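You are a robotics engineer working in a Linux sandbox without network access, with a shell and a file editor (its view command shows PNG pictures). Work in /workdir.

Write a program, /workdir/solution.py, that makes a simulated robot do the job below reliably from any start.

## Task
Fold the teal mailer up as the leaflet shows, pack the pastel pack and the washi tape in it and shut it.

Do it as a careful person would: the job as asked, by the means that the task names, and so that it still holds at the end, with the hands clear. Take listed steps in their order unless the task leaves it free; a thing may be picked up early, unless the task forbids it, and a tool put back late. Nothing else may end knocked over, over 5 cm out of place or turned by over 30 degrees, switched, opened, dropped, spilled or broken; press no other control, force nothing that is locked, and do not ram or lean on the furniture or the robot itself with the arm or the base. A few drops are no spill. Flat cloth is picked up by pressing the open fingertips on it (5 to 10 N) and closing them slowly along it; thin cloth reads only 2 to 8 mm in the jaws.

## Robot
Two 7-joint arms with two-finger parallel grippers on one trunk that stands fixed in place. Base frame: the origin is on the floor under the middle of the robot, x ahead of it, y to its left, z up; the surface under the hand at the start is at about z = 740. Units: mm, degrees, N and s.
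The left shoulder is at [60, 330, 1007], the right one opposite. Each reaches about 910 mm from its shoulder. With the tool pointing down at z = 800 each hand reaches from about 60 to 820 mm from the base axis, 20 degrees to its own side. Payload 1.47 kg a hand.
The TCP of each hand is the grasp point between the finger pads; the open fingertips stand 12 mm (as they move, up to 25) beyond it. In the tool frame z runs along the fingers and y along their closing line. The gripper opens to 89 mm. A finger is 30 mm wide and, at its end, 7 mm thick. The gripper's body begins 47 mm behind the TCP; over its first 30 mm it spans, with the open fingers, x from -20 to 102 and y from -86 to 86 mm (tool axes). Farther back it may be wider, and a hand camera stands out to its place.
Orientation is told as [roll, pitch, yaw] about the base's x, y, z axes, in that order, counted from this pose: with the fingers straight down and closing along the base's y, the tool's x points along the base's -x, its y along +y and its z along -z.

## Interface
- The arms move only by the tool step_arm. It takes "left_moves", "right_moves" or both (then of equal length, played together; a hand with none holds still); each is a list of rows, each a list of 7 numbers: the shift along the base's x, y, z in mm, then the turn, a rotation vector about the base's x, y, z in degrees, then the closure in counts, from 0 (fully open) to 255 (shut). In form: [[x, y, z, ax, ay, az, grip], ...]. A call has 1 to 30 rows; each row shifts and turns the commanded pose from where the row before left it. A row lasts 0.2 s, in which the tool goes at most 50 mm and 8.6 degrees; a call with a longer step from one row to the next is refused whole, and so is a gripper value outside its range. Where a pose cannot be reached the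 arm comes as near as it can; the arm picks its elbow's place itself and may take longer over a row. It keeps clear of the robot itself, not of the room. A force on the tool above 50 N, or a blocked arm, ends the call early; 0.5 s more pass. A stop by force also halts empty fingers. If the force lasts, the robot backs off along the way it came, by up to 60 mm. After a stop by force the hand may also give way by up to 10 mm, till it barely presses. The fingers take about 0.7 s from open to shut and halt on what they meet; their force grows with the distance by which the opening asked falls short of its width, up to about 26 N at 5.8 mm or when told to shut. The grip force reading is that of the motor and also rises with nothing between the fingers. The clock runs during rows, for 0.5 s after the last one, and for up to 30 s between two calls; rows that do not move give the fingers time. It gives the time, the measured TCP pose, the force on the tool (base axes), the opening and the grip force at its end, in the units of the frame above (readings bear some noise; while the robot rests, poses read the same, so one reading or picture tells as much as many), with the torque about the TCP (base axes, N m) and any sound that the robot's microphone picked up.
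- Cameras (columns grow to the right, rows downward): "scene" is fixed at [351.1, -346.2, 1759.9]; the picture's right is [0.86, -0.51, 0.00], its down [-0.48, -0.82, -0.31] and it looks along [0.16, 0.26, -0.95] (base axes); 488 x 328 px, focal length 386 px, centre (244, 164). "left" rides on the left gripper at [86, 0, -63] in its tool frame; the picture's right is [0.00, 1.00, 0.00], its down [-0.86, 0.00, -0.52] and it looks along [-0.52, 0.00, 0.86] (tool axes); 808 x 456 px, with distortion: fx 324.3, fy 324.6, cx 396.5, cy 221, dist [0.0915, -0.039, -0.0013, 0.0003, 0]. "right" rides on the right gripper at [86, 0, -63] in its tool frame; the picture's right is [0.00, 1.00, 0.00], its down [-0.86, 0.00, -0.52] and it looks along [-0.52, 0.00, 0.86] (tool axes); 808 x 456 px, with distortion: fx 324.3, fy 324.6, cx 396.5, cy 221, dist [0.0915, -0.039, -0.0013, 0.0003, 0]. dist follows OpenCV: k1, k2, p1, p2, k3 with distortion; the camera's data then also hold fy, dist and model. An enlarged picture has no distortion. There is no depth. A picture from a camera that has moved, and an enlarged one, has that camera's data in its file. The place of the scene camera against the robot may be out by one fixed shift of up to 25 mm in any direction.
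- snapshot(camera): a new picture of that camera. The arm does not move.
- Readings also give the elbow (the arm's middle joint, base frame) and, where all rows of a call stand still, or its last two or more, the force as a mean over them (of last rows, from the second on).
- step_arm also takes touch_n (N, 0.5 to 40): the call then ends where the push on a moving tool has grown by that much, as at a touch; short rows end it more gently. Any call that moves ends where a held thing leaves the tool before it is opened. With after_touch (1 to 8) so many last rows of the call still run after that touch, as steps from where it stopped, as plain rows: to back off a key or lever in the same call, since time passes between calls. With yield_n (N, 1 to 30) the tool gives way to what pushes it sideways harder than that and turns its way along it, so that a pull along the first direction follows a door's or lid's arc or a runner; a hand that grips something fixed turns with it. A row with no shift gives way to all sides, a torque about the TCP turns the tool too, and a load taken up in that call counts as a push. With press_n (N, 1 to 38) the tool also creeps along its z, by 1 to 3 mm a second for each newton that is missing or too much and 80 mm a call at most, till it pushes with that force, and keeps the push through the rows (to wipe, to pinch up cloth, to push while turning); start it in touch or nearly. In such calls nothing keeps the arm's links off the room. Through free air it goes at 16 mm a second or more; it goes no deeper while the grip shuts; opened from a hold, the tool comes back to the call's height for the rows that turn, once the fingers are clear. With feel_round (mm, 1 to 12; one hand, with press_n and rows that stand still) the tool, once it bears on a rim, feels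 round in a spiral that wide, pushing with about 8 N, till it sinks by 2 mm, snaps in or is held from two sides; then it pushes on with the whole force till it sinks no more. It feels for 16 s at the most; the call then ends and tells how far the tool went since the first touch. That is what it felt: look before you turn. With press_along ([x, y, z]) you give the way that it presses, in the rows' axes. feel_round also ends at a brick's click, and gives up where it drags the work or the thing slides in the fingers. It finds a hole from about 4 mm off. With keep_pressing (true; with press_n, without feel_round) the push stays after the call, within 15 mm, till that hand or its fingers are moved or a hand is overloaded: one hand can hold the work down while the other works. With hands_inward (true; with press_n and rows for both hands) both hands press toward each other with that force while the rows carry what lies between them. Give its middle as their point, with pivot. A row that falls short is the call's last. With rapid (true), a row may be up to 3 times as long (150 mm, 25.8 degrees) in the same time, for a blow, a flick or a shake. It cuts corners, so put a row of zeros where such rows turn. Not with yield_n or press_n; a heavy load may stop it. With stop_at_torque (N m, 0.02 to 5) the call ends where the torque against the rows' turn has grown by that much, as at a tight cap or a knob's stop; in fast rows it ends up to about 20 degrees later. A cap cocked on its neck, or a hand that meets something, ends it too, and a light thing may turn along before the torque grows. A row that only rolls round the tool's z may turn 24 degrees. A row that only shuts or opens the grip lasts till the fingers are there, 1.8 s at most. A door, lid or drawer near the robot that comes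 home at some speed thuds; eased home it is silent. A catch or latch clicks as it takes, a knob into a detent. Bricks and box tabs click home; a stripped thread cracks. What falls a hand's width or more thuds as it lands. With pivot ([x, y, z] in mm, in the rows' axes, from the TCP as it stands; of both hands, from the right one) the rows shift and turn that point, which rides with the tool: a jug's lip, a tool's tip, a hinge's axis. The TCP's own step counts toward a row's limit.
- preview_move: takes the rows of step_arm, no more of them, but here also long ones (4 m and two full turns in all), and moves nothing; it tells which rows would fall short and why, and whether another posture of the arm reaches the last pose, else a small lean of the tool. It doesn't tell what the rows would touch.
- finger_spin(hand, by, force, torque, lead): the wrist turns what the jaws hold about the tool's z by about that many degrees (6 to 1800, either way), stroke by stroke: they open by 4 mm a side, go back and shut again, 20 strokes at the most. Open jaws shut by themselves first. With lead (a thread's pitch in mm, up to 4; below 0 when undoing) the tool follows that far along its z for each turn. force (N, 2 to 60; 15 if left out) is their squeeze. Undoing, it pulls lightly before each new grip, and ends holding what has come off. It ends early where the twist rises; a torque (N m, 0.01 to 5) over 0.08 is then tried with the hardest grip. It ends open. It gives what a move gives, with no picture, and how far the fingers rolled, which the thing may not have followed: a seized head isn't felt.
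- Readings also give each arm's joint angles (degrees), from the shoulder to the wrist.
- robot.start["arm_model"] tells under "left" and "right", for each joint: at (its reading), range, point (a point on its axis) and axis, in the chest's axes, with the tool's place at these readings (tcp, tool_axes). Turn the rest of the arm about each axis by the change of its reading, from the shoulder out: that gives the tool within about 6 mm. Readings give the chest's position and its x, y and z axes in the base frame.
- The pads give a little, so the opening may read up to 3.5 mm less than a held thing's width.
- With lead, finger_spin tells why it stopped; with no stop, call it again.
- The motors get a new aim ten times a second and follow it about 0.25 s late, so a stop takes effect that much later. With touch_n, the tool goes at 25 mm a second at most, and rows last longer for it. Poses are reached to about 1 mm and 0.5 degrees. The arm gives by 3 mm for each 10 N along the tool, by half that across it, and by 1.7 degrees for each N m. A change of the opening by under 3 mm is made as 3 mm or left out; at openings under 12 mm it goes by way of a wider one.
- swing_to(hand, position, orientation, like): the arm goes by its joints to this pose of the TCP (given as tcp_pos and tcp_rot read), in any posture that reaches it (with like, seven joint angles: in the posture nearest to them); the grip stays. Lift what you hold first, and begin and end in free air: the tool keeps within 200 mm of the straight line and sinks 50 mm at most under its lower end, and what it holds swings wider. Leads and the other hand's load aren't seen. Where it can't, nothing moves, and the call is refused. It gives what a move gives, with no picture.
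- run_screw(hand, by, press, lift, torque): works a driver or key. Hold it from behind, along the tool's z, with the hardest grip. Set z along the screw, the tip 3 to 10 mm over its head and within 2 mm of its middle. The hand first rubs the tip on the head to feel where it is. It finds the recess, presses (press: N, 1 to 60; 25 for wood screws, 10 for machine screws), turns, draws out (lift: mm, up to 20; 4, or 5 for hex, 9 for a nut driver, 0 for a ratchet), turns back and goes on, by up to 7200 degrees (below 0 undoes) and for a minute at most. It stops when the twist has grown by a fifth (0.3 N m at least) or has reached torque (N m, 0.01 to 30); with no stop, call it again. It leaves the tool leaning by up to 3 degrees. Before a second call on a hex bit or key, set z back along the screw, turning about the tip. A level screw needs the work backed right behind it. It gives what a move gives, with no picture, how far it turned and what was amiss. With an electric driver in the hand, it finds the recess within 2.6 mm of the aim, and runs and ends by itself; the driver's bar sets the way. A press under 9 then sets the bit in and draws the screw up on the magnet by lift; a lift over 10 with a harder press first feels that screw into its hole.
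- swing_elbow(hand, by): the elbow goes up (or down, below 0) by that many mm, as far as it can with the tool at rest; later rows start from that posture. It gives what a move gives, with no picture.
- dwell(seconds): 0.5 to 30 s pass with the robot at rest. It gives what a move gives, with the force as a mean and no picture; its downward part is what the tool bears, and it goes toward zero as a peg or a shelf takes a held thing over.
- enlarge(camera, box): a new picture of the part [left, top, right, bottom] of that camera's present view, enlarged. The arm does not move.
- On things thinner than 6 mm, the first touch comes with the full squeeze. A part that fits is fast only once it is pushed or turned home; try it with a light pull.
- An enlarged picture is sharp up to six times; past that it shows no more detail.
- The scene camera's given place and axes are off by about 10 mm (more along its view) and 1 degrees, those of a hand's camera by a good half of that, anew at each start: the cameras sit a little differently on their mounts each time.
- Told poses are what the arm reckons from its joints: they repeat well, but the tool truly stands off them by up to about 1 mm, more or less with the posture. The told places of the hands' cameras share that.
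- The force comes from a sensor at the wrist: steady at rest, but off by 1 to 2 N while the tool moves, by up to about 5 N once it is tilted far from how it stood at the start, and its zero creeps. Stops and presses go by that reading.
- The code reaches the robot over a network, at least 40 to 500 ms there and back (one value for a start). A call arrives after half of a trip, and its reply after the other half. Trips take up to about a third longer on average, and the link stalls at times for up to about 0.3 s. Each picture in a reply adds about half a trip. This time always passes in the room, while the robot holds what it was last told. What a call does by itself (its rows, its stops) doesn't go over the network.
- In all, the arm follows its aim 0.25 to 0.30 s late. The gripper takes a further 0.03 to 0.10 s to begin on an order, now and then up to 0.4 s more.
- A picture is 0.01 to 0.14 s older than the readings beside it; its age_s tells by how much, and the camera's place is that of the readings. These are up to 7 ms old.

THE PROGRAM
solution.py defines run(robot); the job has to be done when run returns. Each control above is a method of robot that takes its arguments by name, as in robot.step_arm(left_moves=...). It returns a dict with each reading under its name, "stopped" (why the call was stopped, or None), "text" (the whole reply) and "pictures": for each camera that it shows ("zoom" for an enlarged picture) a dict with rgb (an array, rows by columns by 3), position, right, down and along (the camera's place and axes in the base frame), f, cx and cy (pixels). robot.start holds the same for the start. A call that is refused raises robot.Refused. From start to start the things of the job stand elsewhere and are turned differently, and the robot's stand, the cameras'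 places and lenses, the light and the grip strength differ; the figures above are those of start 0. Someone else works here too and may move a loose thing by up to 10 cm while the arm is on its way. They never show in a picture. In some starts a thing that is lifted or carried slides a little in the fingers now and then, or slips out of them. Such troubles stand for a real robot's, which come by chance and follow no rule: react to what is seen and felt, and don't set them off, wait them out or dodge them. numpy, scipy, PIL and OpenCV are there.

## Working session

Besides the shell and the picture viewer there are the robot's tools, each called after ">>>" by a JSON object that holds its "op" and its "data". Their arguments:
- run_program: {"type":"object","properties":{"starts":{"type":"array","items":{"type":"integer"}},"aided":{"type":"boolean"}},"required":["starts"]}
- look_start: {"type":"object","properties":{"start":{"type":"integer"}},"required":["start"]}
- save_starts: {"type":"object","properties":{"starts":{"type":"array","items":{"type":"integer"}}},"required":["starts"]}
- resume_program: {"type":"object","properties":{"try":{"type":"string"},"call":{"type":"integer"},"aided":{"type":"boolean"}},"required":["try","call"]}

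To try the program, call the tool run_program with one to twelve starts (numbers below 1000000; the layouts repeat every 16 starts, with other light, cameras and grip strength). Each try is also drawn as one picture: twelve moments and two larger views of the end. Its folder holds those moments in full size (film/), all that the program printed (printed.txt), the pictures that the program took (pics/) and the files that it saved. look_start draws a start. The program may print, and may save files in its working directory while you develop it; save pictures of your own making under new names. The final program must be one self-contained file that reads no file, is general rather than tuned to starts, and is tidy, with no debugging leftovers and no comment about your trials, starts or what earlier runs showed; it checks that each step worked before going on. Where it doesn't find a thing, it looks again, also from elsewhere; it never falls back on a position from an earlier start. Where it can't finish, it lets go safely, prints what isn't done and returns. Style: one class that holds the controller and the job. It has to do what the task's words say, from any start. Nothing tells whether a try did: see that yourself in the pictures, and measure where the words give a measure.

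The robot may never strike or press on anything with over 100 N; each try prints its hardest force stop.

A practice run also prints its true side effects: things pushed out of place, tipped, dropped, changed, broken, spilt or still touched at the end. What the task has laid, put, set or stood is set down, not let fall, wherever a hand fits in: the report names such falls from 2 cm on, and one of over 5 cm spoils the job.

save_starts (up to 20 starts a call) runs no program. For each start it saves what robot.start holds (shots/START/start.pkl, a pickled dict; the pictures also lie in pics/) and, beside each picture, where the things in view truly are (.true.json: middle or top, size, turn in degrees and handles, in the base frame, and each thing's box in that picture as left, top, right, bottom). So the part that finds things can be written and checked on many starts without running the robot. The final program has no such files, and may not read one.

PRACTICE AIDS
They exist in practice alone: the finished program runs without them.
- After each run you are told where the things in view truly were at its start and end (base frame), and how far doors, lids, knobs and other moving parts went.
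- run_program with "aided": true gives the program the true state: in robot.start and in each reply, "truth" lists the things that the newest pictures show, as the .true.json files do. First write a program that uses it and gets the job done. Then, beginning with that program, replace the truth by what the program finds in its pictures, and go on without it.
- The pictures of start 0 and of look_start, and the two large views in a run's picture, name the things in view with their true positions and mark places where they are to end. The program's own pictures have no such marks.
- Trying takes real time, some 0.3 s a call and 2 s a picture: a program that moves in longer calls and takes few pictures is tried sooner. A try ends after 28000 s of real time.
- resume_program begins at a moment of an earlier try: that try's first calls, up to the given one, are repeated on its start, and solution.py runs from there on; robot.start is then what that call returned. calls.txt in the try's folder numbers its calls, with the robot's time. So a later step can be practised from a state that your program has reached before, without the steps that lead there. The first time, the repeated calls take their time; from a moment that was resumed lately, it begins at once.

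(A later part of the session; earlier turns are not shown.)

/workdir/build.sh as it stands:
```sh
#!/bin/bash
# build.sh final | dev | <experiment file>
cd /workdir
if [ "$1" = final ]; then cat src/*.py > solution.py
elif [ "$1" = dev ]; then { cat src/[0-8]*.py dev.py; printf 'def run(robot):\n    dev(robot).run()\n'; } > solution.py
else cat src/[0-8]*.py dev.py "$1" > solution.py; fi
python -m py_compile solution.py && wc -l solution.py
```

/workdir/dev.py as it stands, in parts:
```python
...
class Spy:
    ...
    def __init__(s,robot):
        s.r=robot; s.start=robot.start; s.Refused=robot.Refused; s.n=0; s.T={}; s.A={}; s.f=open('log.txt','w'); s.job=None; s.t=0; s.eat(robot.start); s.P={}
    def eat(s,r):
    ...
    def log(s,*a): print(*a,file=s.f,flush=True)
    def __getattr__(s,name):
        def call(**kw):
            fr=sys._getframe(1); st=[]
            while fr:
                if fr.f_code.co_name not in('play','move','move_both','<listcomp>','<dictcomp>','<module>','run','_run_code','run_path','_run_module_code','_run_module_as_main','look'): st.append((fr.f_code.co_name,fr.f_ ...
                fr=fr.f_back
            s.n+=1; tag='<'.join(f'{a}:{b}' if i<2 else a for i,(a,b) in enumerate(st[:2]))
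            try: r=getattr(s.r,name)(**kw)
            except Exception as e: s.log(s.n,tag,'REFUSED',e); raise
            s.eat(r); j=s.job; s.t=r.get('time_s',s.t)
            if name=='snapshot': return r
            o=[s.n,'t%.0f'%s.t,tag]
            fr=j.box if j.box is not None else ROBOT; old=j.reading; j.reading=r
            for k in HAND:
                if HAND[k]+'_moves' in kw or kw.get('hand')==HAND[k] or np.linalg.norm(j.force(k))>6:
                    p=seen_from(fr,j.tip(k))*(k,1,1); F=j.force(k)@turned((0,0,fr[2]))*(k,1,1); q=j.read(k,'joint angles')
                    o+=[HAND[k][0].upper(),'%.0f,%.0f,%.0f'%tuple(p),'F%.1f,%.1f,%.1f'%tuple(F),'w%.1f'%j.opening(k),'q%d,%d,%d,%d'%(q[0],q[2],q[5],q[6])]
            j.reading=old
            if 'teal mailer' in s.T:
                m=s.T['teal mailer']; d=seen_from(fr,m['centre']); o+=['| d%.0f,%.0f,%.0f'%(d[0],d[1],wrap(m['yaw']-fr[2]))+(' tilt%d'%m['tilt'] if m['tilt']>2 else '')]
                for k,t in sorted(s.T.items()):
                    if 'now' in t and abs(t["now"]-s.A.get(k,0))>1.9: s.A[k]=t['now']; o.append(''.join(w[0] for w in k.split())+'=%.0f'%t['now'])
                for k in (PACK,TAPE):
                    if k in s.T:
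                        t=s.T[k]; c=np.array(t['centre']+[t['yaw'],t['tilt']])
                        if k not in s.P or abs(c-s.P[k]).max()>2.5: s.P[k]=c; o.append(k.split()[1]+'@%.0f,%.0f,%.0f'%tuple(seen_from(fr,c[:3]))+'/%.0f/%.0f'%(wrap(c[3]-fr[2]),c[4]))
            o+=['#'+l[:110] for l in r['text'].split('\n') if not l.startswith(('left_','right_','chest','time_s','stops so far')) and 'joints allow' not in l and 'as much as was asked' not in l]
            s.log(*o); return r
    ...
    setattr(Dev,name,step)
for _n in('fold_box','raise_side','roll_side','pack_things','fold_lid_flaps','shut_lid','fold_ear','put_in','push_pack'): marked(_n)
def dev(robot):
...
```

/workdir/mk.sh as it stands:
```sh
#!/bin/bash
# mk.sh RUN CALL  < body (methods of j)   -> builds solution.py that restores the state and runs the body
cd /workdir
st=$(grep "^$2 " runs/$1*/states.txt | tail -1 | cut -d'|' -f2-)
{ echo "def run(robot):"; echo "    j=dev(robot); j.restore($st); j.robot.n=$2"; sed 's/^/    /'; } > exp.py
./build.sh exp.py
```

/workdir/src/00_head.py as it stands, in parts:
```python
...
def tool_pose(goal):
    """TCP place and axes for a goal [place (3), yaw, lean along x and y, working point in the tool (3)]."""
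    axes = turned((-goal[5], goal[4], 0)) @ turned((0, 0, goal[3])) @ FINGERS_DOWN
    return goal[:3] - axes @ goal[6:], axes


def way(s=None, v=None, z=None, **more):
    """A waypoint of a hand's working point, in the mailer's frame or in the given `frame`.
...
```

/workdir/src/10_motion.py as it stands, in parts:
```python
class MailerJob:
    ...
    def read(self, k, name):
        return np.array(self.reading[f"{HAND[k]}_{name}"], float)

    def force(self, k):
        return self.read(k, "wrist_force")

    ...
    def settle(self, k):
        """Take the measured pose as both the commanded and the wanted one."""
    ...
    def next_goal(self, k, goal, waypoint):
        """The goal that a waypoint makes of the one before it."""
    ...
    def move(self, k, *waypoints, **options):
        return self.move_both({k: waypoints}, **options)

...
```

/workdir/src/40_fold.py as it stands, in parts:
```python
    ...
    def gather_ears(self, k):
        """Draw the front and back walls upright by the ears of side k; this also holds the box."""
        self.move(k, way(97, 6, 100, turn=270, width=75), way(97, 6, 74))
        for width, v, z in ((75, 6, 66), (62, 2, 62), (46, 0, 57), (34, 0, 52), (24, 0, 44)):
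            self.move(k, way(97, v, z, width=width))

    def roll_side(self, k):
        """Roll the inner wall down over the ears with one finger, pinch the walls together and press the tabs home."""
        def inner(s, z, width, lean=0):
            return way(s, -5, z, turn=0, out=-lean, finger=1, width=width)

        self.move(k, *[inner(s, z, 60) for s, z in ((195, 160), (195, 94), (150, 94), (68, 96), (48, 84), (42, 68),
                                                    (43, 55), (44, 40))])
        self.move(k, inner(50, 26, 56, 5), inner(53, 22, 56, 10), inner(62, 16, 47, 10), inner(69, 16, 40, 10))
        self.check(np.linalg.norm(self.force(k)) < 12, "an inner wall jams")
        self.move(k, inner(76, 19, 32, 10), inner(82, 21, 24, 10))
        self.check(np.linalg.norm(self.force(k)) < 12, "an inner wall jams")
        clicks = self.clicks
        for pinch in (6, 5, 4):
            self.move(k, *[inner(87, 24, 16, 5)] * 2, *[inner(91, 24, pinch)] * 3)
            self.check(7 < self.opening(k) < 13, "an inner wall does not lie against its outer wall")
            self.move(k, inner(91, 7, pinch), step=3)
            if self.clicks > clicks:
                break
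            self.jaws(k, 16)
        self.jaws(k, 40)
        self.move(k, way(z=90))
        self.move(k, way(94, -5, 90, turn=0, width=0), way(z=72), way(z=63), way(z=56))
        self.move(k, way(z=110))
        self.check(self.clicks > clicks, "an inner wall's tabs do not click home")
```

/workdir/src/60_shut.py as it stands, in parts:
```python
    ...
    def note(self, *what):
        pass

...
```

```bash
cd /workdir && for r in 37 40 51 48 45 49 55 57; do echo == $r; grep "roll_side" runs/056_start$r/log.txt | awk '{ $2=""; print }' | sed 's/<step:[0-9]*//; s/<fold_box:[0-9]*//; s/jaws:310<//; s/roll_side//; s/ q[-0-9,]*//g' | python -c "
import sys,re
first=None
for l in sys.stdin:
    m=re.match(r'(\d+)\s+:(\d+) (.*?)\| (.*)',l); n,ln,hands,rest=m.groups()
    hs=re.findall(r'([LR]) (\S+) (\S+) (\S+)',hands); h=[x for x in hs if float(x[1].split(',')[1])>-30 and not(85<float(x[1].split(',')[0])<100 and 40<float(x[1].split(',')[2])<55 and float(x[3][1:])>15)]
    if ln in('814','816','818') and $r not in (49,55,57) : continue
    if ln=='827': continue
    print(n,ln,*(h[0] if h else ''),rest[:70])
"; done
```

```text
== 37
107 822 L 91,-6,25 F1.4,-2.1,-1.1 w9.6 d1,2,-1 liw=116 lwt=64
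108 824 L 91,-4,17 F6.6,-4.8,18.4 w9.6 d2,3,-1
110 822 L 92,-6,25 F2.0,-1.4,-0.2 w9.2 d1,3,-1 liw=117 rbe=84
111 824 L 91,-3,18 F8.6,-4.6,19.6 w9.6 d1,3,-1
113 822 L 92,-6,25 F2.2,-2.4,-0.2 w9.6 d2,3,-1 liw=119 lwt=61
114 824 L 91,-4,20 F10.2,-5.9,23.5 w9.6 d2,4,-1
116 828 L 73,-3,20 F-0.5,0.2,0.1 w40.8 d2,4,-1 liw=101 lwt=59
117 829 L 73,-5,92 F0.1,-0.2,-0.4 w40.4 d0,4,-1 liw=70 low=52 lwt=40 l=-3
118 830 L 94,-5,65 F6.1,-5.0,17.9 w0.0 d0,4,-1 liw=77 lwt=43
119 831 L 94,-5,111 F0.2,-0.2,-0.3 w0.0 d0,4,-1 liw=70 lwt=40
== 40
121 822 L 90,-6,25 F-1.1,-1.2,-1.1 w9.6 d2,2,-1 liw=115 low=90 lwt=65
122 824 L 90,-5,21 F8.7,-8.9,27.0 w9.6 d2,2,-1
124 822 L 91,-5,25 F1.3,-1.6,0.0 w9.6 d1,2,-1 liw=117
125 824 L 91,-4,21 F10.6,-8.2,27.4 w9.6 d2,2,-1
127 822 L 91,-5,25 F1.7,-2.0,-0.1 w9.6 d2,2,-1 liw=119 lwt=61
128 824 L 91,-4,21 F10.2,-7.1,24.9 w9.6 d2,3,-1
130 828 L 72,-4,22 F-0.3,0.3,0.5 w39.6 d2,3,-1 liw=102 lwt=58
131 829 L 73,-5,91 F0.3,0.1,-0.2 w39.6 d1,3,-1 liw=70 low=52 lwt=39
132 830 L 93,-5,65 F5.7,-5.0,18.1 w0.0 d1,3,-1 liw=78 lwt=42
133 831 L 94,-5,111 F0.1,0.0,-0.2 w0.0 d1,3,-1 liw=70 lwt=39
== 51
124 822 L 92,-6,25 F1.7,-1.7,-0.6 w9.6 d-0,2,-1 liw=112 lwt=68 rbe=87 rfe=92
125 824 L 91,-3,17 F6.3,-3.3,15.3 w9.6 d1,3,-1
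127 822 L 91,-5,27 F-0.2,-0.4,2.4 w9.3 d2,3,0 liw=112
128 824 L 91,-4,22 F0.2,-0.7,0.3 w9.3 d1,3,0 liw=108 lwt=72 #stopped in row 6 (left hand): the force on the 
== 48
93 822 L 92,-6,24 F2.5,-0.3,-0.6 w9.8 d-1,2,-1 liw=110 lwt=70 rfe=86
94 824 L 91,-5,19 F10.0,-6.3,23.7 w9.8 d1,3,-1 liw=100 lwt=80 #heard: click, click
95 828 L 74,-4,20 F0.2,0.5,0.2 w39.8 d1,3,-1
96 829 L 75,-4,90 F0.5,1.0,-0.1 w39.8 d1,3,-1
97 830 L 92,-6,65 F3.7,-5.0,19.2 w0.0 d1,3,-1 liw=92 lwt=87
98 831 L 94,-5,111 F0.1,1.1,0.1 w0.0 d1,3,-1
116 822 R 92,-5,24 F3.7,1.0,-1.9 w9.4 d-0,-1,0 riw=108 rwt=72
117 824 R 91,-2,14 F4.8,-2.1,12.0 w9.8 d-1,0,0 riw=98 rwt=83 #heard: click, click
118 828 R 75,-2,15 F0.0,-0.3,0.2 w40.2 d2,0,0
119 829 R 74,-5,91 F0.5,-0.3,-0.2 w40.2 d2,0,0
120 830 R 91,-4,65 F0.7,-6.7,17.9 w0.0 d1,0,0 riw=92 rwt=88
121 831 R 93,-5,110 F-0.1,-0.3,0.2 w0.0 d2,-1,0
== 45
125 822 L 92,-6,24 F-0.2,-0.4,-1.1 w9.7 d1,1,-1 liw=111 lwt=69
126 824 L 91,-4,18 F7.7,-7.2,23.5 w9.7 d2,2,-1 liw=100 lwt=80 #heard: click, click
127 828 L 74,-4,19 F-0.2,0.3,0.3 w39.6 d2,2,-1
128 829 L 74,-6,90 F0.5,0.5,0.3 w39.6 d2,2,-1
129 830 L 93,-5,65 F5.9,-5.0,20.1 w0.0 d2,2,-1 liw=90 lwt=89
130 831 L 94,-5,110 F0.3,0.1,0.0 w0.0 d2,2,-1
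148 822 R 91,-5,24 F-0.1,0.2,-2.4 w9.2 d-1,0,0 riw=111 rwt=69
149 824 R 90,-4,20 F3.5,-10.3,25.8 w9.7 d-2,0,0 riw=100 rwt=80 #heard: click, click
150 828 R 73,-4,20 F-0.2,0.3,-0.7 w40.5 d-1,0,0
151 829 R 74,-5,90 F-0.0,0.3,-0.6 w40.5 d-1,0,0
152 830 R 93,-4,66 F2.4,-6.8,19.5 w0.0 d-2,0,0 riw=93 rwt=86
153 831 R 94,-5,111 F0.3,0.3,-0.3 w0.0 d-1,0,0
== 49
103 814 L 96,-5,96 F1.5,0.0,0.5 w59.8 d-1,-1,-1 lbe=90 liw=4 low=90 lwt=22
104 814 L 44,-5,42 F0.6,-0.1,2.5 w60.5 d-1,-1,-1 liw=15 lwt=99
105 816 L 68,-5,17 F-1.3,0.3,1.0 w39.4 d-1,0,-1 liw=54
106 818 L 83,-5,23 F3.5,-1.5,4.1 w20.7 d-1,0,0 lbe=92 lfe=92 liw=100 lwt=72
107 822 L 91,-6,25 F2.3,-0.5,-0.3 w9.5 d0,-0,0 lbe=90 lfe=90 liw=110 lwt=70
108 824 L 91,-4,19 F8.2,-6.2,23.0 w9.5 d1,-0,0 liw=100 lwt=80 #heard: click, click
109 828 L 74,-4,20 F0.1,0.3,0.0 w39.4 d1,-0,0
110 829 L 75,-6,91 F1.0,-0.1,-0.5 w39.4 d1,-0,0
111 830 L 93,-5,65 F4.9,-2.6,17.3 w0.0 d1,-0,0 liw=93 lwt=87
112 831 L 95,-6,111 F0.4,0.6,0.1 w0.0 d1,-0,0
126 814 R 95,-6,96 F1.2,-0.4,-0.4 w59.8 d2,-0,0 riw=5 rwt=24
127 814 R 43,-5,41 F-0.9,-0.3,0.8 w58.8 d3,-0,0 riw=15 rwt=99
128 816 R 68,-5,17 F0.2,0.2,2.6 w38.1 d2,1,0 riw=54
129 818 R 82,-6,21 F1.6,1.1,-0.7 w26.9 d3,-0,0 riw=84 rwt=82
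130 822 R 92,-5,24 F4.9,1.0,-1.6 w9.5 d1,-0,0 riw=110 rwt=71
131 824 R 91,-4,21 F10.2,-9.2,26.9 w9.5 d-0,1,0 riw=100 rwt=81 #heard: click, click
132 828 R 75,-4,21 F0.2,-0.4,-0.2 w40.5 d3,-0,0
133 829 R 73,-6,91 F0.6,-0.3,-0.5 w40.5 d3,-0,0
134 830 R 91,-4,65 F1.8,-6.1,16.4 w0.0 d2,1,0 riw=88 rwt=92
135 831 R 93,-6,110 F0.3,-0.1,0.0 w0.0 d3,-0,0
== 55
104 814 L 96,-5,96 F1.2,0.5,0.1 w60.1 d3,2,-1 lbe=90 liw=4 low=90 lwt=16
105 814 L 43,-5,43 F0.3,1.1,2.9 w60.8 d4,2,-1 liw=16 lwt=99
106 816 L 69,-5,17 F-2.4,-0.1,-0.6 w40.0 d3,2,-1 liw=58
107 818 L 80,-5,23 F-2.1,-0.6,0.8 w26.8 d0,3,-1 liw=80 lwt=86 rbe=88
108 822 L 92,-6,25 F1.8,-0.5,-1.0 w9.6 d0,3,-1 liw=108 lwt=72 rfe=86
109 824 L 91,-3,18 F7.7,-4.5,18.5 w9.6 d2,4,-1 liw=100 lwt=81 #heard: click, click
110 828 L 74,-4,18 F0.3,0.1,0.2 w39.6 d2,4,-1
111 829 L 74,-6,92 F-0.0,0.3,0.4 w39.6 d2,4,-1
112 830 L 92,-5,65 F3.7,-5.0,17.7 w0.0 d2,4,-1 liw=93 lwt=87
113 831 L 94,-5,111 F0.2,0.0,0.0 w0.0 d2,4,-1
127 814 R 95,-4,95 F2.0,-0.4,-0.1 w60.1 d1,0,1 riw=5 rwt=22
128 814 R 43,-4,41 F0.9,-0.6,2.5 w60.8 d2,-1,1 riw=16 rwt=99
129 816 R 67,-4,17 F0.1,0.3,2.4 w40.4 d2,-1,-0 riw=53
130 818 R 82,-5,21 F1.2,0.2,-0.2 w26.8 d3,-1,-0 riw=84 rwt=82
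131 822 R 92,-4,23 F3.9,0.5,-1.2 w9.6 d-0,-1,-0 riw=107 rwt=73
132 824 R 91,-2,20 F8.4,-7.6,23.7 w9.6 d-1,0,1 riw=100 rwt=80 #heard: click, click
133 828 R 75,-3,20 F0.5,-0.2,0.2 w39.6 d2,-1,-0
134 829 R 73,-5,90 F0.7,-0.1,-0.3 w39.6 d2,-1,-0
135 830 R 91,-4,65 F1.2,-6.9,17.1 w0.0 d2,-1,-0 riw=89 rwt=92
136 831 R 93,-5,110 F0.5,-0.3,-0.6 w0.0 d2,-1,-0
== 57
127 814 L 95,-5,95 F0.7,0.3,0.0 w60.1 d-0,-1,-1 lbe=90 liw=4 low=90 lwt=23
128 814 L 43,-5,41 F0.2,0.2,2.3 w60.3 d-0,-1,-1 lfe=90 liw=15 lwt=99
129 816 L 67,-5,17 F-1.5,0.1,1.6 w40.5 d-0,-1,-1 liw=53
130 818 L 80,-5,22 F-1.5,-0.7,0.2 w26.7 d-0,0,-1 liw=83 lwt=82
131 822 L 92,-5,24 F2.5,-0.7,-0.2 w9.7 d1,-0,0 liw=106 lwt=74
132 824 L 90,-3,14 F5.2,-1.8,11.7 w9.7 d2,-0,0 fw=90 liw=99 lwt=81 rfe=90 #heard: click, click
133 828 L 73,-3,14 F-0.0,0.0,0.2 w40.0 d2,-0,0
134 829 L 74,-4,91 F0.5,0.4,0.0 w40.0 d2,-0,0
135 830 L 92,-5,66 F4.7,-4.6,18.8 w0.0 d2,-0,0 liw=92 lwt=88
136 831 L 93,-5,111 F-0.2,-0.2,-0.4 w0.0 d2,-0,0
150 814 R 96,-7,95 F1.0,-0.0,-0.4 w60.1 d-1,0,-0 riw=5 rwt=20
151 814 R 44,-6,41 F-0.1,0.3,2.5 w60.3 d-1,0,-0 riw=17 rwt=100
152 816 R 69,-7,16 F-2.2,-0.7,-0.2 w40.0 d1,0,-0 riw=55
153 818 R 81,-7,21 F-3.0,-0.6,-0.5 w26.7 d2,0,-0 riw=83 rwt=83
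154 822 R 92,-7,24 F0.7,0.7,-2.0 w9.7 d0,0,-0 riw=110 rwt=70
155 824 R 91,-5,18 F4.7,-6.9,22.6 w9.7 d-2,1,-0 riw=100 rwt=80 #heard: click, click
156 828 R 74,-5,19 F-0.0,-0.1,0.0 w40.5 d0,0,-0
157 829 R 75,-7,90 F-0.1,-0.1,-0.1 w40.5 d0,0,-0
158 830 R 92,-5,65 F1.0,-5.4,18.0 w0.0 d-2,1,-0 riw=93 rwt=86
159 831 R 95,-7,111 F-0.2,-0.3,0.1 w0.0 d0,0,-0
```

```bash
cd /workdir && sed -i 's/abs(t\["now"\]-s.A.get(k,0))>1.9/abs(t["now"]-s.A.get(k,0))>s.fine/; s/s.job=None; s.t=0;/s.job=None; s.t=0; s.fine=1.9;/' dev.py && ./mk.sh 056_start37 102 <<'EOF'
j.robot.n=101; j.robot.fine=0.6; k=-1
j.grip[1].update(width=34); j.settle(1); j.goal[1]=j.next_goal(1,j.goal[1],way(97,0,52,width=34)); j.aim[1]=tool_pose(j.goal[1])
j.move(1,way(97,1,49,width=30))
def inner(s, z, width, lean=0):
    return way(s, -5, z, turn=0, out=-lean, finger=1, width=width)
j.move(k, *[inner(s, z, 60) for s, z in ((195, 160), (195, 94), (150, 94), (68, 96))])
for s,z in ((48, 84), (42, 68),(43, 55), (44, 40)): j.move(k,inner(s,z,60))
for w in (inner(50, 26, 56, 5), inner(53, 22, 56, 10), inner(62, 16, 47, 10), inner(69, 16, 40, 10),inner(76, 19, 32, 10), inner(82, 21, 24, 10),inner(85,14,20,5),inner(88,14,16,5),inner(89,14,13,3),inner(91,14,6,3)): j.move(k,w); 
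j.move(k,inner(91,10,6,3)); j.move(k,inner(91,6,6,3)); j.move(k,inner(91,2,6,3))
EOF
cat exp.py | head -3 | cut -c1-900
```

```text
1108 solution.py
def run(robot):
    j=dev(robot); j.restore( {'box': [480.0, -42.97613224018296, -90.0], 'edge': (299.44306620855764), 'things': {'pastel pack': [508.3335593685333, 361.3930498966936, 185.0773568999291], 'washi tape': [469.44306620855764, -340.0, -0.04809633796024548]}, 'mount': {-1: [2.777768963966497, -6.909487822633513, -9.21931605182734, 0.07249322078921205, -0.4381713523680042, 0.41208121004724124], 1: [1.7188152805909283, 3.1132792977029355, 9.040067096030306, -0.4506597879735537, -0.1262359352260322, -0.10763341095376652]}, 'grip': {-1: {'width': 0, 'squeeze': False, 'finger': 0, 'deep': 0}, 1: {'width': 24, 'squeeze': False, 'finger': 0, 'deep': 0}}, 'yaw': {-1: 180.0, 1: -270.0}}); j.robot.n=102
    j.robot.n=101; j.robot.fine=0.6; k=-1
```

>>> {"op": "resume_program", "data": {"try": "056_start37", "call": 101, "aided": true}}

```text
start 37: the program ran to its end; ended at 226 s after 21 calls; force stops 0; side effects: swap box right front ear is still touched; swap box right back ear is still touched; swap box left side is still touched; swap box left inner is still touched; swap box right dust is still touched; picture: runs/057_start37/film.png
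truly, at the start (base frame, mm): teal mailer middle [448.0, 30.0, 741.0], turned -101.0 degrees; pastel pack middle [507.0, 359.0, 749.0], turned -175.0 degrees; teal mailer inside top [452.0, 30.0, 743.0], turned -101.0 degrees; washi tape middle [466.0, -290.0, 749.0], turned -58.0 degrees; teal mailer right wall top middle [417.0, -131.0, 741.0], turned to 0.0 degrees (shut 90.0, open 0.0); teal mailer right outer wall middle [424.0, -97.0, 741.0], turned to 0.0 degrees (shut 90.0, open 0.0); teal mailer right inner wall middle [411.0, -165.0, 741.0], turned to 0.0 degrees (shut 90.0, open 0.0); teal mailer right back ear middle [515.0, -107.0, 741.0], turned to 0.0 degrees (shut 90.0, open 0.0); teal mailer right front ear middle [335.0, -72.0, 741.0], turned to -0.0 degrees (shut 90.0, open 0.0); teal mailer right lid wing middle [609.0, -113.0, 741.0], turned to 0.0 degrees (shut 90.0, open 0.0); teal mailer back wall middle [540.0, 13.0, 741.0], turned to -0.0 degrees (shut 90.0, open 0.0); teal mailer left inner wall middle [486.0, 226.0, 741.0], turned to 0.0 degrees (shut 90.0, open 0.0); teal mailer left wall top middle [480.0, 192.0, 741.0], turned to 0.0 degrees (shut 90.0, open 0.0); teal mailer left outer wall middle [473.0, 158.0, 741.0], turned to 0.0 degrees (shut 90.0, open 0.0); teal mailer front wall middle [357.0, 48.0, 741.0], turned to 0.0 degrees (shut 90.0, open 0.0); teal mailer left front ear middle [381.0, 168.0, 741.0], turned to -0.0 degrees (shut 90.0, open 0.0)
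truly, at the end (base frame, mm): teal mailer middle [483.0, -45.0, 741.0], turned -91.0 degrees; pastel pack middle [507.0, 359.0, 749.0], turned -175.0 degrees; teal mailer inside top [487.0, -45.0, 743.0], turned -91.0 degrees; teal mailer left inner wall middle [485.0, 46.0, 775.0], turned to 100.6 degrees (shut 90.0, open 0.0); teal mailer left outer wall middle [485.0, 53.0, 773.0], turned to 90.4 degrees (shut 90.0, open 0.0); teal mailer left front ear middle [449.0, 50.0, 773.0], turned to 90.0 degrees (shut 90.0, open 0.0); teal mailer left wall top middle [485.0, 49.0, 805.0], turned to 79.7 degrees (shut 90.0, open 0.0); teal mailer left back ear middle [519.0, 49.0, 772.0], turned to 90.0 degrees (shut 90.0, open 0.0); teal mailer right back ear middle [516.0, -142.0, 772.0], turned to 86.0 degrees (shut 90.0, open 0.0); teal mailer right front ear middle [446.0, -139.0, 773.0], turned to 90.9 degrees (shut 90.0, open 0.0); teal mailer right lid wing middle [547.0, -156.0, 865.0], turned to -0.3 degrees (shut 90.0, open 0.0); teal mailer right outer wall middle [481.0, -175.0, 742.0], turned to 0.7 degrees (shut 90.0, open 0.0); teal mailer right wall top middle [481.0, -210.0, 742.0], turned to 0.0 degrees (shut 90.0, open 0.0); teal mailer front wall middle [420.0, -44.0, 773.0], turned to 86.7 degrees (shut 90.0, open 0.0); teal mailer left lid wing middle [550.0, 64.0, 865.0], turned to 0.2 degrees (shut 90.0, open 0.0); teal mailer back wall middle [545.0, -46.0, 773.0], turned to 89.7 degrees (shut 90.0, open 0.0)
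truly, parts that move: teal mailer right wall top turns from 90 (shut) to 0 (open) degrees: 0 at the start, 0 to 0 on the way, 0 at the end; teal mailer right outer wall turns from 90 (shut) to 0 (open) degrees: 0 at the start, -0.9 to 0.9 on the way, 0.7 at the end; teal mailer right inner wall turns from 90 (shut) to 0 (open) degrees: 0 at the start, 0 to 0 on the way, 0 at the end; teal mailer right back ear turns from 90 (shut) to 0 (open) degrees: 0 at the start, 0 to 150.4 on the way, 86 at the end; teal mailer right front ear turns from 90 (shut) to 0 (open) degrees: -0 at the start, -0 to 156.3 on the way, 90.9 at the end; teal mailer right lid wing turns from 90 (shut) to 0 (open) degrees: 0 at the start, -0.3 to 0.1 on the way, -0.3 at the end; teal mailer back wall turns from 90 (shut) to 0 (open) degrees: -0 at the start, -0 to 131.5 on the way, 89.7 at the end; teal mailer left inner wall turns from 90 (shut) to 0 (open) degrees: 0 at the start, 0 to 110.3 on the way, 100.6 at the end
```

```bash
cd /workdir && cat > lg.sh <<'EOF'
#!/bin/bash
# lg.sh RUN [FROM TO] : compact log
cd /workdir; d=$(ls -d runs/$1* | tail -1)
awk -v a=${2:-0} -v b=${3:-9999} '{ if ($1 ~ /^[0-9]+$/) n=$1; if (n>=a && n<=b) { if ($2 ~ /^t[0-9]+$/) $2=""; print } }' $d/log.txt | sed 's/<step:[0-9]*//; s/<fold_box:[0-9]*//; s/ q[-0-9,]*//g; s/np.int64//; s/array//g; s/  */ /g' | cut -c1-${W:-170}
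EOF
chmod +x lg.sh; ./lg.sh 057
```

```text
102 R 97,4,54 F0.2,-0.1,8.6 w30.8 | d3,2,-1 bw=88 fw=84 liw=1 lwt=13 l=-3 rbe=86 rfe=90 pack@-402,27,9/-85/0 tape@296,-10,9/33/0
103 L 96,-5,95 F0.8,0.2,-0.1 w60.0 R 97,3,54 F-0.0,-0.3,7.6 w31.2 | d3,2,-1 bw=89 lbe=90 lfe=90 liw=4 low=90 lwt=18
104 L 69,-5,96 F2.4,-0.3,0.4 w60.0 R 97,3,54 F0.3,-0.1,7.7 w31.2 | d3,2,-1 liw=12 lwt=34
105 L 49,-6,85 F1.2,0.1,1.3 w60.4 R 97,3,54 F-0.0,-0.1,7.6 w31.2 | d3,2,-1 lwt=56 l=-5
106 L 42,-5,68 F1.1,-0.4,1.3 w60.4 R 97,3,54 F0.1,-0.5,8.0 w31.2 | d3,2,-1 fw=85 liw=11 lwt=75
107 L 43,-5,56 F0.3,-0.4,1.4 w60.4 R 97,3,54 F0.2,-0.2,7.9 w31.2 | d3,2,-1 liw=10 lwt=92
108 L 43,-5,41 F-0.9,0.3,1.6 w60.4 R 97,3,54 F0.1,-0.1,7.7 w31.2 | d3,2,-1 liw=20 lwt=97
109 L 49,-5,26 F-1.1,0.4,1.2 w56.8 R 97,3,53 F0.1,0.1,6.8 w26.8 | d3,2,-1 fw=86 liw=34 lwt=99
110 L 53,-6,23 F-0.7,-0.6,1.5 w56.8 R 97,3,53 F0.8,-0.2,6.9 w26.8 | d3,2,-1 liw=39
111 L 62,-5,17 F-1.3,0.5,0.5 w46.8 R 97,3,53 F0.2,0.1,6.6 w26.8 | d3,2,-1 liw=51
112 L 69,-6,16 F-1.9,-0.5,-0.2 w40.4 R 97,3,53 F0.1,-0.0,6.5 w26.8 | d3,2,-1 liw=58
113 L 74,-6,20 F-2.5,0.1,-0.2 w32.0 R 96,3,53 F-0.7,0.0,6.5 w26.8 | d0,2,-1 liw=63 low=89 lwt=98 rbe=84 rfe=89 row=1
114 L 83,-6,21 F0.8,-0.1,-0.7 w23.6 | d0,2,-1 fw=85 liw=97 lwt=75 #stopped in row 1 (left hand): the held thing left the tool; the commanded pose is now the measured one
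115 L 83,-5,20 F2.0,-1.1,-0.5 w24.0 R 96,3,53 F0.4,-0.0,7.5 w27.2 | d0,3,-1 fw=86
116 L 83,-4,17 F-0.5,0.5,3.6 w19.6 R 96,3,53 F-0.4,-0.4,8.0 w27.2 | d1,3,-1 liw=99 low=90 lwt=73 rfe=90
117 L 85,-4,17 F-1.4,1.0,3.4 w17.6 R 96,3,53 F0.1,-0.5,8.1 w27.6 | d1,3,-1 liw=102 lwt=71
118 L 87,-4,17 F-0.3,-0.6,4.1 w14.0 R 96,3,53 F0.1,-0.3,7.9 w27.6 | d1,3,-1 liw=108 lwt=69
119 L 91,-4,17 F4.6,-3.1,6.9 w10.4 R 96,3,53 F0.3,-0.1,7.7 w27.6 | d2,3,-1 liw=110 lwt=70 rbe=86 rfe=91
120 L 91,-4,17 F7.2,-5.3,14.5 w10.4 R 96,3,53 F0.2,-0.0,7.5 w27.6 | d2,3,-1 liw=106 lwt=75
121 L 90,-4,14 F7.8,-4.2,17.4 w10.4 R 96,3,53 F0.5,0.1,7.3 w27.2 | d2,3,-1 liw=101 lwt=80 #heard: click, click
122 L 90,-3,11 F8.4,-3.3,17.6 w10.4 R 96,3,53 F0.4,-0.0,7.5 w27.6 | d2,3,-1
```

```bash
cd /workdir && ./mk.sh 056_start37 102 <<'EOF'
j.robot.n=109; j.robot.fine=0.6; k=-1
j.goal[1]=j.next_goal(1,j.goal[1],way(97,0,44,width=24)); j.aim[1]=tool_pose(j.goal[1])
j.grip[k].update(width=16,finger=1,deep=0); j.goal[k][3]=0; j.settle(k)
def inner(s, z, width, lean=0):
    return way(s, -5, z, turn=0, out=-lean, finger=1, width=width)
for s,w,lean in ((87,13,0),(88,16,-5),(88,24,-10)):
    j.note('variant',s,w,lean)
    j.move(k,inner(s,26,w,lean),inner(s,26,w,lean),inner(s,26,w,lean))
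    for z in (18,12,6,1):
        j.move(k,inner(s,z,w,lean),step=3)
        if j.clicks or np.linalg.norm(j.force(k))>25: break
    if j.clicks: break
    j.move(k,inner(s,26,w,lean))
if not j.clicks:
    j.note('shear')
    j.move(k,*[inner(87,26,16,0)]*2,*[inner(90,26,6,-4)]*3)
    j.move(k,inner(90,20,6,-4),step=3)
    for lean in (0,4,8,12): j.move(k,inner(90+lean*.5,20-lean/2,6,lean))
EOF
```

```text
1117 solution.py
```

>>> {"op": "resume_program", "data": {"try": "056_start37", "call": 109, "aided": true}}

```text
start 37: the program ran to its end; ended at 245 s after 25 calls; force stops 0; side effects: swap box right back ear is still touched; swap box left side is still touched; swap box left inner is still touched; swap box right front ear is still touched; picture: runs/058_start37/film.png
truly, at the start (base frame, mm): teal mailer middle [448.0, 30.0, 741.0], turned -101.0 degrees; pastel pack middle [507.0, 359.0, 749.0], turned -175.0 degrees; teal mailer inside top [452.0, 30.0, 743.0], turned -101.0 degrees; washi tape middle [466.0, -290.0, 749.0], turned -58.0 degrees; teal mailer right wall top middle [417.0, -131.0, 741.0], turned to 0.0 degrees (shut 90.0, open 0.0); teal mailer right outer wall middle [424.0, -97.0, 741.0], turned to 0.0 degrees (shut 90.0, open 0.0); teal mailer right inner wall middle [411.0, -165.0, 741.0], turned to 0.0 degrees (shut 90.0, open 0.0); teal mailer right back ear middle [515.0, -107.0, 741.0], turned to 0.0 degrees (shut 90.0, open 0.0); teal mailer right front ear middle [335.0, -72.0, 741.0], turned to -0.0 degrees (shut 90.0, open 0.0); teal mailer right lid wing middle [609.0, -113.0, 741.0], turned to 0.0 degrees (shut 90.0, open 0.0); teal mailer back wall middle [540.0, 13.0, 741.0], turned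 to -0.0 degrees (shut 90.0, open 0.0); teal mailer left inner wall middle [486.0, 226.0, 741.0], turned to 0.0 degrees (shut 90.0, open 0.0); teal mailer left wall top middle [480.0, 192.0, 741.0], turned to 0.0 degrees (shut 90.0, open 0.0); teal mailer left outer wall middle [473.0, 158.0, 741.0], turned to 0.0 degrees (shut 90.0, open 0.0); teal mailer front wall middle [357.0, 48.0, 741.0], turned to 0.0 degrees (shut 90.0, open 0.0); teal mailer left front ear middle [381.0, 168.0, 741.0], turned to -0.0 degrees (shut 90.0, open 0.0)
truly, at the end (base frame, mm): teal mailer middle [487.0, -44.0, 746.0], turned -91.0 degrees; teal mailer inside top [491.0, -44.0, 747.0], turned -91.0 degrees; washi tape middle [470.0, -339.0, 749.0], turned -57.0 degrees; teal mailer left inner wall middle [489.0, 46.0, 785.0], turned to 115.9 degrees (shut 90.0, open 0.0); teal mailer left outer wall middle [489.0, 53.0, 782.0], turned to 90.4 degrees (shut 90.0, open 0.0); teal mailer left front ear middle [456.0, 50.0, 780.0], turned to 90.0 degrees (shut 90.0, open 0.0); teal mailer left wall top middle [489.0, 48.0, 815.0], turned to 63.9 degrees (shut 90.0, open 0.0); teal mailer left back ear middle [522.0, 49.0, 780.0], turned to 90.0 degrees (shut 90.0, open 0.0); teal mailer right front ear middle [452.0, -139.0, 771.0], turned to 91.2 degrees (shut 90.0, open 0.0); teal mailer right back ear middle [519.0, -144.0, 771.0], turned to 83.3 degrees (shut 90.0, open 0.0); teal mailer right outer wall middle [485.0, -174.0, 742.0], turned to 2.7 degrees (shut 90.0, open 0.0); teal mailer right lid wing middle [545.0, -161.0, 865.0], turned to -0.4 degrees (shut 90.0, open 0.0); teal mailer right wall top middle [484.0, -209.0, 742.0], turned to 0.0 degrees (shut 90.0, open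 0.0); teal mailer front wall middle [426.0, -44.0, 777.0], turned to 91.2 degrees (shut 90.0, open 0.0); teal mailer left lid wing middle [550.0, 60.0, 875.0], turned to -1.2 degrees (shut 90.0, open 0.0); teal mailer back wall middle [548.0, -47.0, 777.0], turned to 91.3 degrees (shut 90.0, open 0.0)
truly, parts that move: teal mailer right wall top turns from 90 (shut) to 0 (open) degrees: 0 at the start, 0 to 0 on the way, 0 at the end; teal mailer right outer wall turns from 90 (shut) to 0 (open) degrees: 0 at the start, 0 to 4.7 on the way, 2.7 at the end; teal mailer right inner wall turns from 90 (shut) to 0 (open) degrees: 0 at the start, 0 to 0 on the way, 0 at the end; teal mailer right back ear turns from 90 (shut) to 0 (open) degrees: 0 at the start, 0 to 86.1 on the way, 83.3 at the end; teal mailer right front ear turns from 90 (shut) to 0 (open) degrees: -0 at the start, -0 to 91.4 on the way, 91.2 at the end; teal mailer right lid wing turns from 90 (shut) to 0 (open) degrees: 0 at the start, -0.4 to 0.1 on the way, -0.4 at the end; teal mailer back wall turns from 90 (shut) to 0 (open) degrees: -0 at the start, -0 to 91.7 on the way, 91.3 at the end; teal mailer left inner wall turns from 90 (shut) to 0 (open) degrees: 0 at the start, 0 to 117.7 on the way, 115.9 at the end
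```

```bash
cd /workdir && ./lg.sh 058 | sed 's/R 9[0-9],[^|]*//'
```

```text
 note variant 87 13 0
110 L 87,-8,17 F-1.0,0.5,-0.4 w12.8 | d2,2,-1 fw=91 lbe=90 lfe=90 liw=112 llw=-1 low=90 lwt=65 rbe=85 rfe=89 pack@-402,27,9/-85/0 tape@296,
111 L 87,-8,9 F-1.0,-0.7,0.1 w12.8 | d2,2,-1 lwt=66
112 L 87,-7,3 F-0.6,-0.3,0.2 w12.8 | d2,3,-1 bw=91
113 L 86,-7,2 F0.5,-2.0,10.3 w13.6 | d2,3,-1 liw=111
114 L 85,-7,2 F3.8,-5.3,20.4 w14.8 | d2,3,-1
115 L 87,-8,16 F-0.9,-0.1,-0.7 w12.0 | d0,3,-1 fw=90 liw=113 lwt=65 row=1 #stopped in row 1 (left hand): the held thing left the tool; the commanded pose is now the measu
116 L 88,-5,26 F-0.2,0.5,-0.9 w12.4 | d-1,4,-1 tilt3 fw=91 lwt=64 row=3
 note variant 88 16 -5
117 L 87,-5,26 F-3.3,-0.0,-1.4 w16.8 | d-2,4,-1 liw=111 lwt=63 rbe=84 rfe=88
118 L 88,-5,18 F-1.3,0.3,0.6 w16.4 | d-2,4,-1 rbe=82 rfe=86 row=1
119 L 88,-5,12 F-1.3,-0.9,0.0 w16.4 | d-2,4,-1 lwt=64
120 L 88,-5,6 F-1.2,-0.1,0.3 w16.4 | d-2,4,-1
121 L 88,-5,2 F-0.1,-1.8,3.7 w16.4 | d-2,4,-1
122 L 87,-5,26 F-0.7,-1.1,-0.4 w19.6 | d-6,5,-1 tilt5 liw=108 lwt=61 rbe=80 rfe=85 row=5
 note variant 88 24 -10
123 L 87,-5,26 F-1.1,-0.1,-0.3 w24.8 | d-11,5,-1 tilt3 liw=107 low=89 lwt=59 rbe=74 rfe=79 row=4
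124 L 88,-5,18 F-1.1,-0.2,0.1 w24.8 | d-11,5,-1 liw=106 rbe=72 rfe=77 row=1
125 L 88,-5,12 F-0.8,-0.6,0.5 w24.8 | d-11,5,-1 lwt=60 rbe=72 rfe=76
126 L 88,-5,7 F-0.8,-0.4,0.6 w24.8 | d-11,5,-1 lwt=60
127 L 88,-5,5 F0.6,-1.4,8.1 w24.8 | d-11,5,-1
128 L 89,-5,26 F2.0,-0.7,-0.7 w22.8 | d-12,6,-2 tilt4 liw=107 lwt=59 row=4
 note shear
129 L 92,-5,24 F1.6,-1.8,-6.5 w13.6 | d-2,7,-1 tilt4 liw=117 low=90 lwt=62 rbe=81 rfe=89
130 L 91,-6,18 F0.5,-1.4,-5.5 w12.8 | d0,7,-1 tilt3 rbe=82 rfe=90 row=3
131 L 91,-5,19 F1.2,-1.9,-4.0 w10.0 | d0,7,-1 tilt3
132 L 91,-5,19 F1.3,-2.1,0.1 w9.6 | d1,7,-1 tilt3 rbe=83 rfe=91
133 L 92,-4,18 F0.9,-2.3,3.6 w11.6 | d1,7,-1 tilt3 lwt=63
134 L 93,-4,18 F2.8,-3.0,6.0 w14.0 | d1,7,-1 tilt3 liw=116 lwt=64
```

```bash
cd /workdir && python - <<'EOF'
def sub(f,a,b):
    s=open(f).read(); assert s.count(a)==1,(f,a,s.count(a)); open(f,'w').write(s.replace(a,b))
f='src/40_fold.py'
sub(f,'''        """Draw the front and back walls upright by the ears of side k; this also holds the box."""
''','''        """Draw the front and back walls nearly upright by the ears of side k; this also holds the box.

        Walls that lean in would catch the edges of the inner wall that is to be rolled down between them.
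        """
''')
sub(f,"((75, 6, 66), (62, 2, 62), (46, 0, 57), (34, 0, 52), (24, 0, 44))","((75, 6, 66), (62, 3, 62), (46, 2, 57), (38, 2, 54), (31, 2, 49))")
sub(f,"inner(91, 7, pinch), step=3)","inner(91, 7, pinch), step=3, touch_n=32)")
EOF
for r in 45 48 49 55 57; do echo == $r; grep "note" runs/056_start$r/log.txt | grep -v crease | sed 's/np.int64//; s/array//g; s/  */ /g; s/ note //' | awk '/likeness/{printf "%s:%s ", $3, $4; next} /^fit/{sub(/^fit \[[^]]*\]/,"fit"); print; next} {print}' | cut -c1-150 | tr '\n' ';' | sed 's/pastel //g; s/washi //g'; echo; done
```

```text
== 45
fit (446, (493), ([175., 271.])) err [ 1.2 -0.4 -0. ];pack:0.95 pack:0.43 tape:0.88 tape:0.76 tape:0.78 fit (81, (108), ([23., 58.])) err [-5. 1.8 0.1];fit (81, (107), ([23., 58.])) err [-5.1 1.7 0.1];fit (84, (114), ([20., 64.])) err [-4.8 -0.1 -0.1];fit (129, (142), ([44., 85.])) err [ 0.3 -0.4 -0.2];fit (130, (138), ([48., 82.])) err [ 0. -0.5 -0.2];fit (118, (146), ([54., 64.])) err [ 0.4 -0.6 0.2];fit (138, (217), ([ 35., 103.])) err [-2.7 0.5 -0.2];fit (66, (69), ([26., 40.])) err [ 1.5 -0.8 -0.4];fit (54, (55), ([24., 30.])) err [ 1.7 -1.7 -0.3];pack:0.33 pack None;tape:0.17 tape None;pack:0.92 pack:0.84 held (([2.3, 5. ]), np.float64(0.6709131392966583));fit (54, (55), ([24., 30.])) err [ 2. -1.7 -0.4];pack:0.92 pack [-11.9 5.3 0.4];tape:0.31 tape None;fit (53, (55), ([24., 29.])) err [ 2.4 -2.2 0.1];pack:0.93 pack [-44.7 7.1 -5.3];tape:0.31 tape None;tape:0.78 tape:0.69 held (([0.3, 1.7]), np.float64(-89.22181403268021));fit (44, (55), ([20., 24.])) err [1.3 0.6 0.2];pack:0.96 pack [-45.1 7.1 -5.9];tape:0.97 tape [ 21.4 -12.6 -88.3];
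== 48
fit (469, (502), ([202., 267.])) err [ 0.9 -0.1 0.2];pack:0.98 pack:0.9 tape:0.76 tape:0.43 fit (133, (144), ([46., 87.])) err [0.6 0.4 0.2];fit (133, (152), ([46., 87.])) err [0.1 1.2 0.2];fit (159, (218), ([ 49., 110.])) err [-1.2 0.3 -0.3];fit (57, (69), ([17., 40.])) err [ 1.8 0.8 -0.2];fit (54, (55), ([24., 30.])) err [ 1.6 0.7 -0.4];pack:0.33 pack None;tape:0.25 tape None;pack:0.94 pack:0.86 held (([-0.8, -0.6]), np.float64(-0.38861622644930094));fit (54, (55), ([24., 30.])) err [ 1.9 -0.1 -0.4];pack:0.97 pack [-14.4 1. -0.5];tape:0.31 tape None;fit (54, (55), ([24., 30.])) err [ 2.1 0.6 -0.5];pack:0.97 pack [-51.8 3. -4.2];tape:0.31 tape None;tape:0.77 tape:0.72 held (([0.6, 0. ]), np.float64(77.03872290921225));fit (54, (55), ([24., 30.])) err [ 1.3 -0.1 -0.6];pack:0.97 pack [-51.1 2.4 -4.2];tape:0.94 tape [ 17. -10.8 -88.4];
== 49
fit (459, (504), ([184., 275.])) err [ 1.4 -0.1 0. ];pack:0.96 pack:0.94 tape:0.71 tape:0.38 pack:0.96 fit (125, (149), ([39., 86.])) err [1.2 0.2 0.1];fit (123, (155), ([43., 80.])) err [ 0.6 1.7 -0.4];fit (131, (221), ([ 26., 105.])) err [-1.9 -1.6 -0.3];fit (56, (69), ([16., 40.])) err [ 2.4 1.9 -0. ];fit (54, (55), ([24., 30.])) err [ 2.4 1.2 -0.4];pack:0.35 pack None;tape:0.24 tape None;pack:0.95 pack:0.86 held (([-1.3, 3.4]), np.float64(-0.33111399919755513));fit (51, (55), ([24., 27.])) err [ 2.6 0.6 -0.3];pack:0.97 pack [-15. 1. -0.7];tape:0.31 tape None;fit (54, (55), ([24., 30.])) err [ 2.9 0.8 -0.4];pack:0.96 pack [-54.5 2.2 -3.5];tape:0.31 tape None;tape:0.81 tape:0.78 held (([-0.5, -0.5]), np.float64(-79.33201070177981));fit (54, (55), ([24., 30.])) err [ 1.6 1.3 -0.5];pack:0.98 pack [-53.1 2.4 -3.6];tape:0.95 tape [ 17.9 -10.1 -89.2];
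== 55
fit (473, (493), ([189., 284.])) err [0.4 0.9 0.6];pack:0.95 pack:0.42 tape:0.9 tape:0.74 tape:0.8 fit (131, (144), ([46., 85.])) err [0.4 0.1 0.7];fit (116, (150), ([52., 64.])) err [ 0.6 -0.8 0.1];fit (152, (214), ([ 50., 102.])) err [-1.3 0. 0.3];fit (63, (69), ([23., 40.])) err [ 1.9 1.5 -0.5];fit (54, (55), ([24., 30.])) err [1.7 0.1 0.3];pack:0.33 pack None;tape:0.2 tape None;pack:0.96 pack:0.85 held (([0.9, 2.9]), np.float64(0.1903315044756937));fit (54, (55), ([24., 30.])) err [ 2.1 -0.2 0.3];pack:0.97 pack [-12.2 3. 0.1];tape:0.31 tape None;fit (54, (55), ([24., 30.])) err [1.1 0. 0.3];pack:0.95 pack [-51.8 5.6 -9.4];tape:0.31 tape None;tape:0.81 tape:0.72 held (([2.4, 0.3]), np.float64(-89.90038778241822));fit (54, (55), ([24., 30.])) err [1.7 0. 0.3];pack:0.97 pack [-50.5 6.1 -9.4];tape:0.97 tape [ 19.6 -12.7 -88.8];
== 57
fit (450, (489), ([192., 258.])) err [-0. -0.7 0.2];pack:0.96 pack:0.79 tape:0.84 tape:0.54 pack:0.95 tape:0.8 fit (134, (145), ([46., 88.])) err [-0.6 -0.9 0.2];fit (138, (153), ([51., 87.])) err [-0.4 -0.6 0.5];fit (136, (144), ([50., 86.])) err [ 1. -1.2 0.1];fit (124, (151), ([46., 78.])) err [-0.1 -1.2 0.1];fit (149, (221), ([53., 96.])) err [-0.9 -0.4 -0.5];fit (59, (69), ([19., 40.])) err [1.9 0.4 0. ];fit (54, (55), ([24., 30.])) err [ 2.1 -0.8 -0.2];pack:0.33 pack None;tape:0.19 tape None;pack:0.95 pack:0.83 held (([0.1, 2.1]), np.float64(-0.4863956458369785));fit (54, (55), ([24., 30.])) err [ 2.7 -0.1 -0.3];pack:0.93 pack [-12.7 2.7 -0.5];tape:0.31 tape None;fit (54, (55), ([24., 30.])) err [ 2.7 -0.1 -0.3];pack:0.95 pack [-52.3 5.2 -6.9];tape:0.31 tape None;tape:0.8 tape:0.74 held (([-0. , -1.4]), np.float64(-89.80681052644607));fit (46, (55), ([22., 24.])) err [ 1.5 1.3 -0.1];pack:0.98 pack [-51. 5.5 -7.1];tape:0.97 tape [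 20.1 -12.7 -88. ];
```

```bash
cd /workdir && for r in 55 57; do echo == $r; grep -n "shut_lid" runs/056_start$r/log.txt | cut -d: -f2- | awk '{ $2=""; print }' | sed 's/<step:[0-9]*//; s/ q[-0-9,]*//g; s/pack@.*//' | cut -c1-150; done; grep -h "#" runs/056_start*/log.txt | sed 's/.*#//' | sort | uniq -c | sort -rn | head
```

```text
== 55
205  shut_lid:1000 R -0,96,125 F0.1,-0.2,0.4 w50.1 | d0,0,1
206  shut_lid:1001 L -1,-67,14 F0.1,0.1,0.2 w0.0 | d0,0,1
207  shut_lid:1003 R 0,29,103 F0.8,0.4,4.1 w50.1 | d0,-3,1 l=49 
208  shut_lid:1004 L -0,-111,97 F-0.2,0.2,-0.4 w0.0 | d0,-3,1
209  shut_lid:1005 R -0,25,97 F0.8,0.3,4.2 w50.1 | d0,-3,1 l=56
210  shut_lid:1006 L -1,-55,93 F-0.5,-2.3,-0.5 w0.0 | d0,-3,1 tf=110
211  shut_lid:1007 R -0,22,90 F1.0,1.0,9.8 w50.8 | d0,-3,-0 l=64
212  shut_lid:1008 L 129,-101,150 F0.6,0.3,0.3 w0.0 | d0,-3,-0 l=69 tf=103
213  shut_lid:1009 R -0,17,65 F1.8,-2.9,8.4 w50.4 | d0,-3,-0 l=91 tf=88
214  wait:313<shut_lid:1010 R -1,17,65 F2.1,-2.5,8.5 w50.8 | d0,-3,-0
215  shut_lid:1011 R 0,17,111 F0.6,-0.3,-0.4 w50.1 | d0,-3,-0
216  wait:313<shut_lid:1012 | d0,-3,-0
217  shut_lid:1013 R 0,-30,111 F0.4,-0.4,-0.4 w50.1 | d0,-3,-0
218  feel_down:317<shut_lid:1014 R 0,-29,64 F0.8,-0.1,0.6 w50.1 | d0,-3,-0
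219  shut_lid:1015 L 130,-100,150 F0.6,0.2,0.2 w0.0 R 201,-30,199 F0.7,-0.5,-0.1 w50.1 | d0,-3,-0
== 57
227  shut_lid:1000 R 0,96,125 F0.2,-0.7,0.0 w50.0 | d0,1,0
228  shut_lid:1001 L -1,-67,14 F-0.7,0.3,-0.3 w0.0 | d0,1,0
229  shut_lid:1003 R -1,29,103 F0.7,1.0,3.5 w50.0 | d0,-3,0 l=48 
230  shut_lid:1004 L -0,-110,98 F-0.9,0.4,-0.2 w0.0 | d1,-4,0
231  shut_lid:1005 R -0,26,98 F0.2,0.8,3.2 w50.0 | d1,-4,0 llw=88 l=54
232  shut_lid:1006 L -1,-54,94 F-1.4,-2.1,-0.7 w0.0 | d1,-4,0 tf=112
233  shut_lid:1007 R -1,23,91 F1.5,0.8,10.2 w50.8 | d1,-4,0 l=61 tf=114
234  shut_lid:1008 L 130,-100,152 F-0.6,0.4,0.4 w0.0 | d1,-4,0 l=67 tf=104
235  shut_lid:1009 R -1,17,65 F1.2,-3.2,7.5 w50.4 | d1,-4,0 l=91 tf=88
236  wait:313<shut_lid:1010 R -1,17,64 F1.1,-2.6,6.9 w50.4 | d1,-4,0
237  shut_lid:1011 R 0,18,110 F0.2,-0.7,0.1 w50.0 | d1,-4,0
238  wait:313<shut_lid:1012 | d1,-4,0
239  shut_lid:1013 R 0,-30,110 F0.3,-0.4,0.2 w50.0 | d1,-4,0
240  feel_down:317<shut_lid:1014 R 1,-29,63 F0.6,-0.9,1.0 w50.0 | d0,-4,0
241  shut_lid:1015 R 199,-30,200 F0.2,-0.6,0.1 w50.0 | d0,-4,0
     10 heard: click, click
      1 stopped in row 6 (left hand): the force on the tool passed its limit at 50 N (the readings are from after the 
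```

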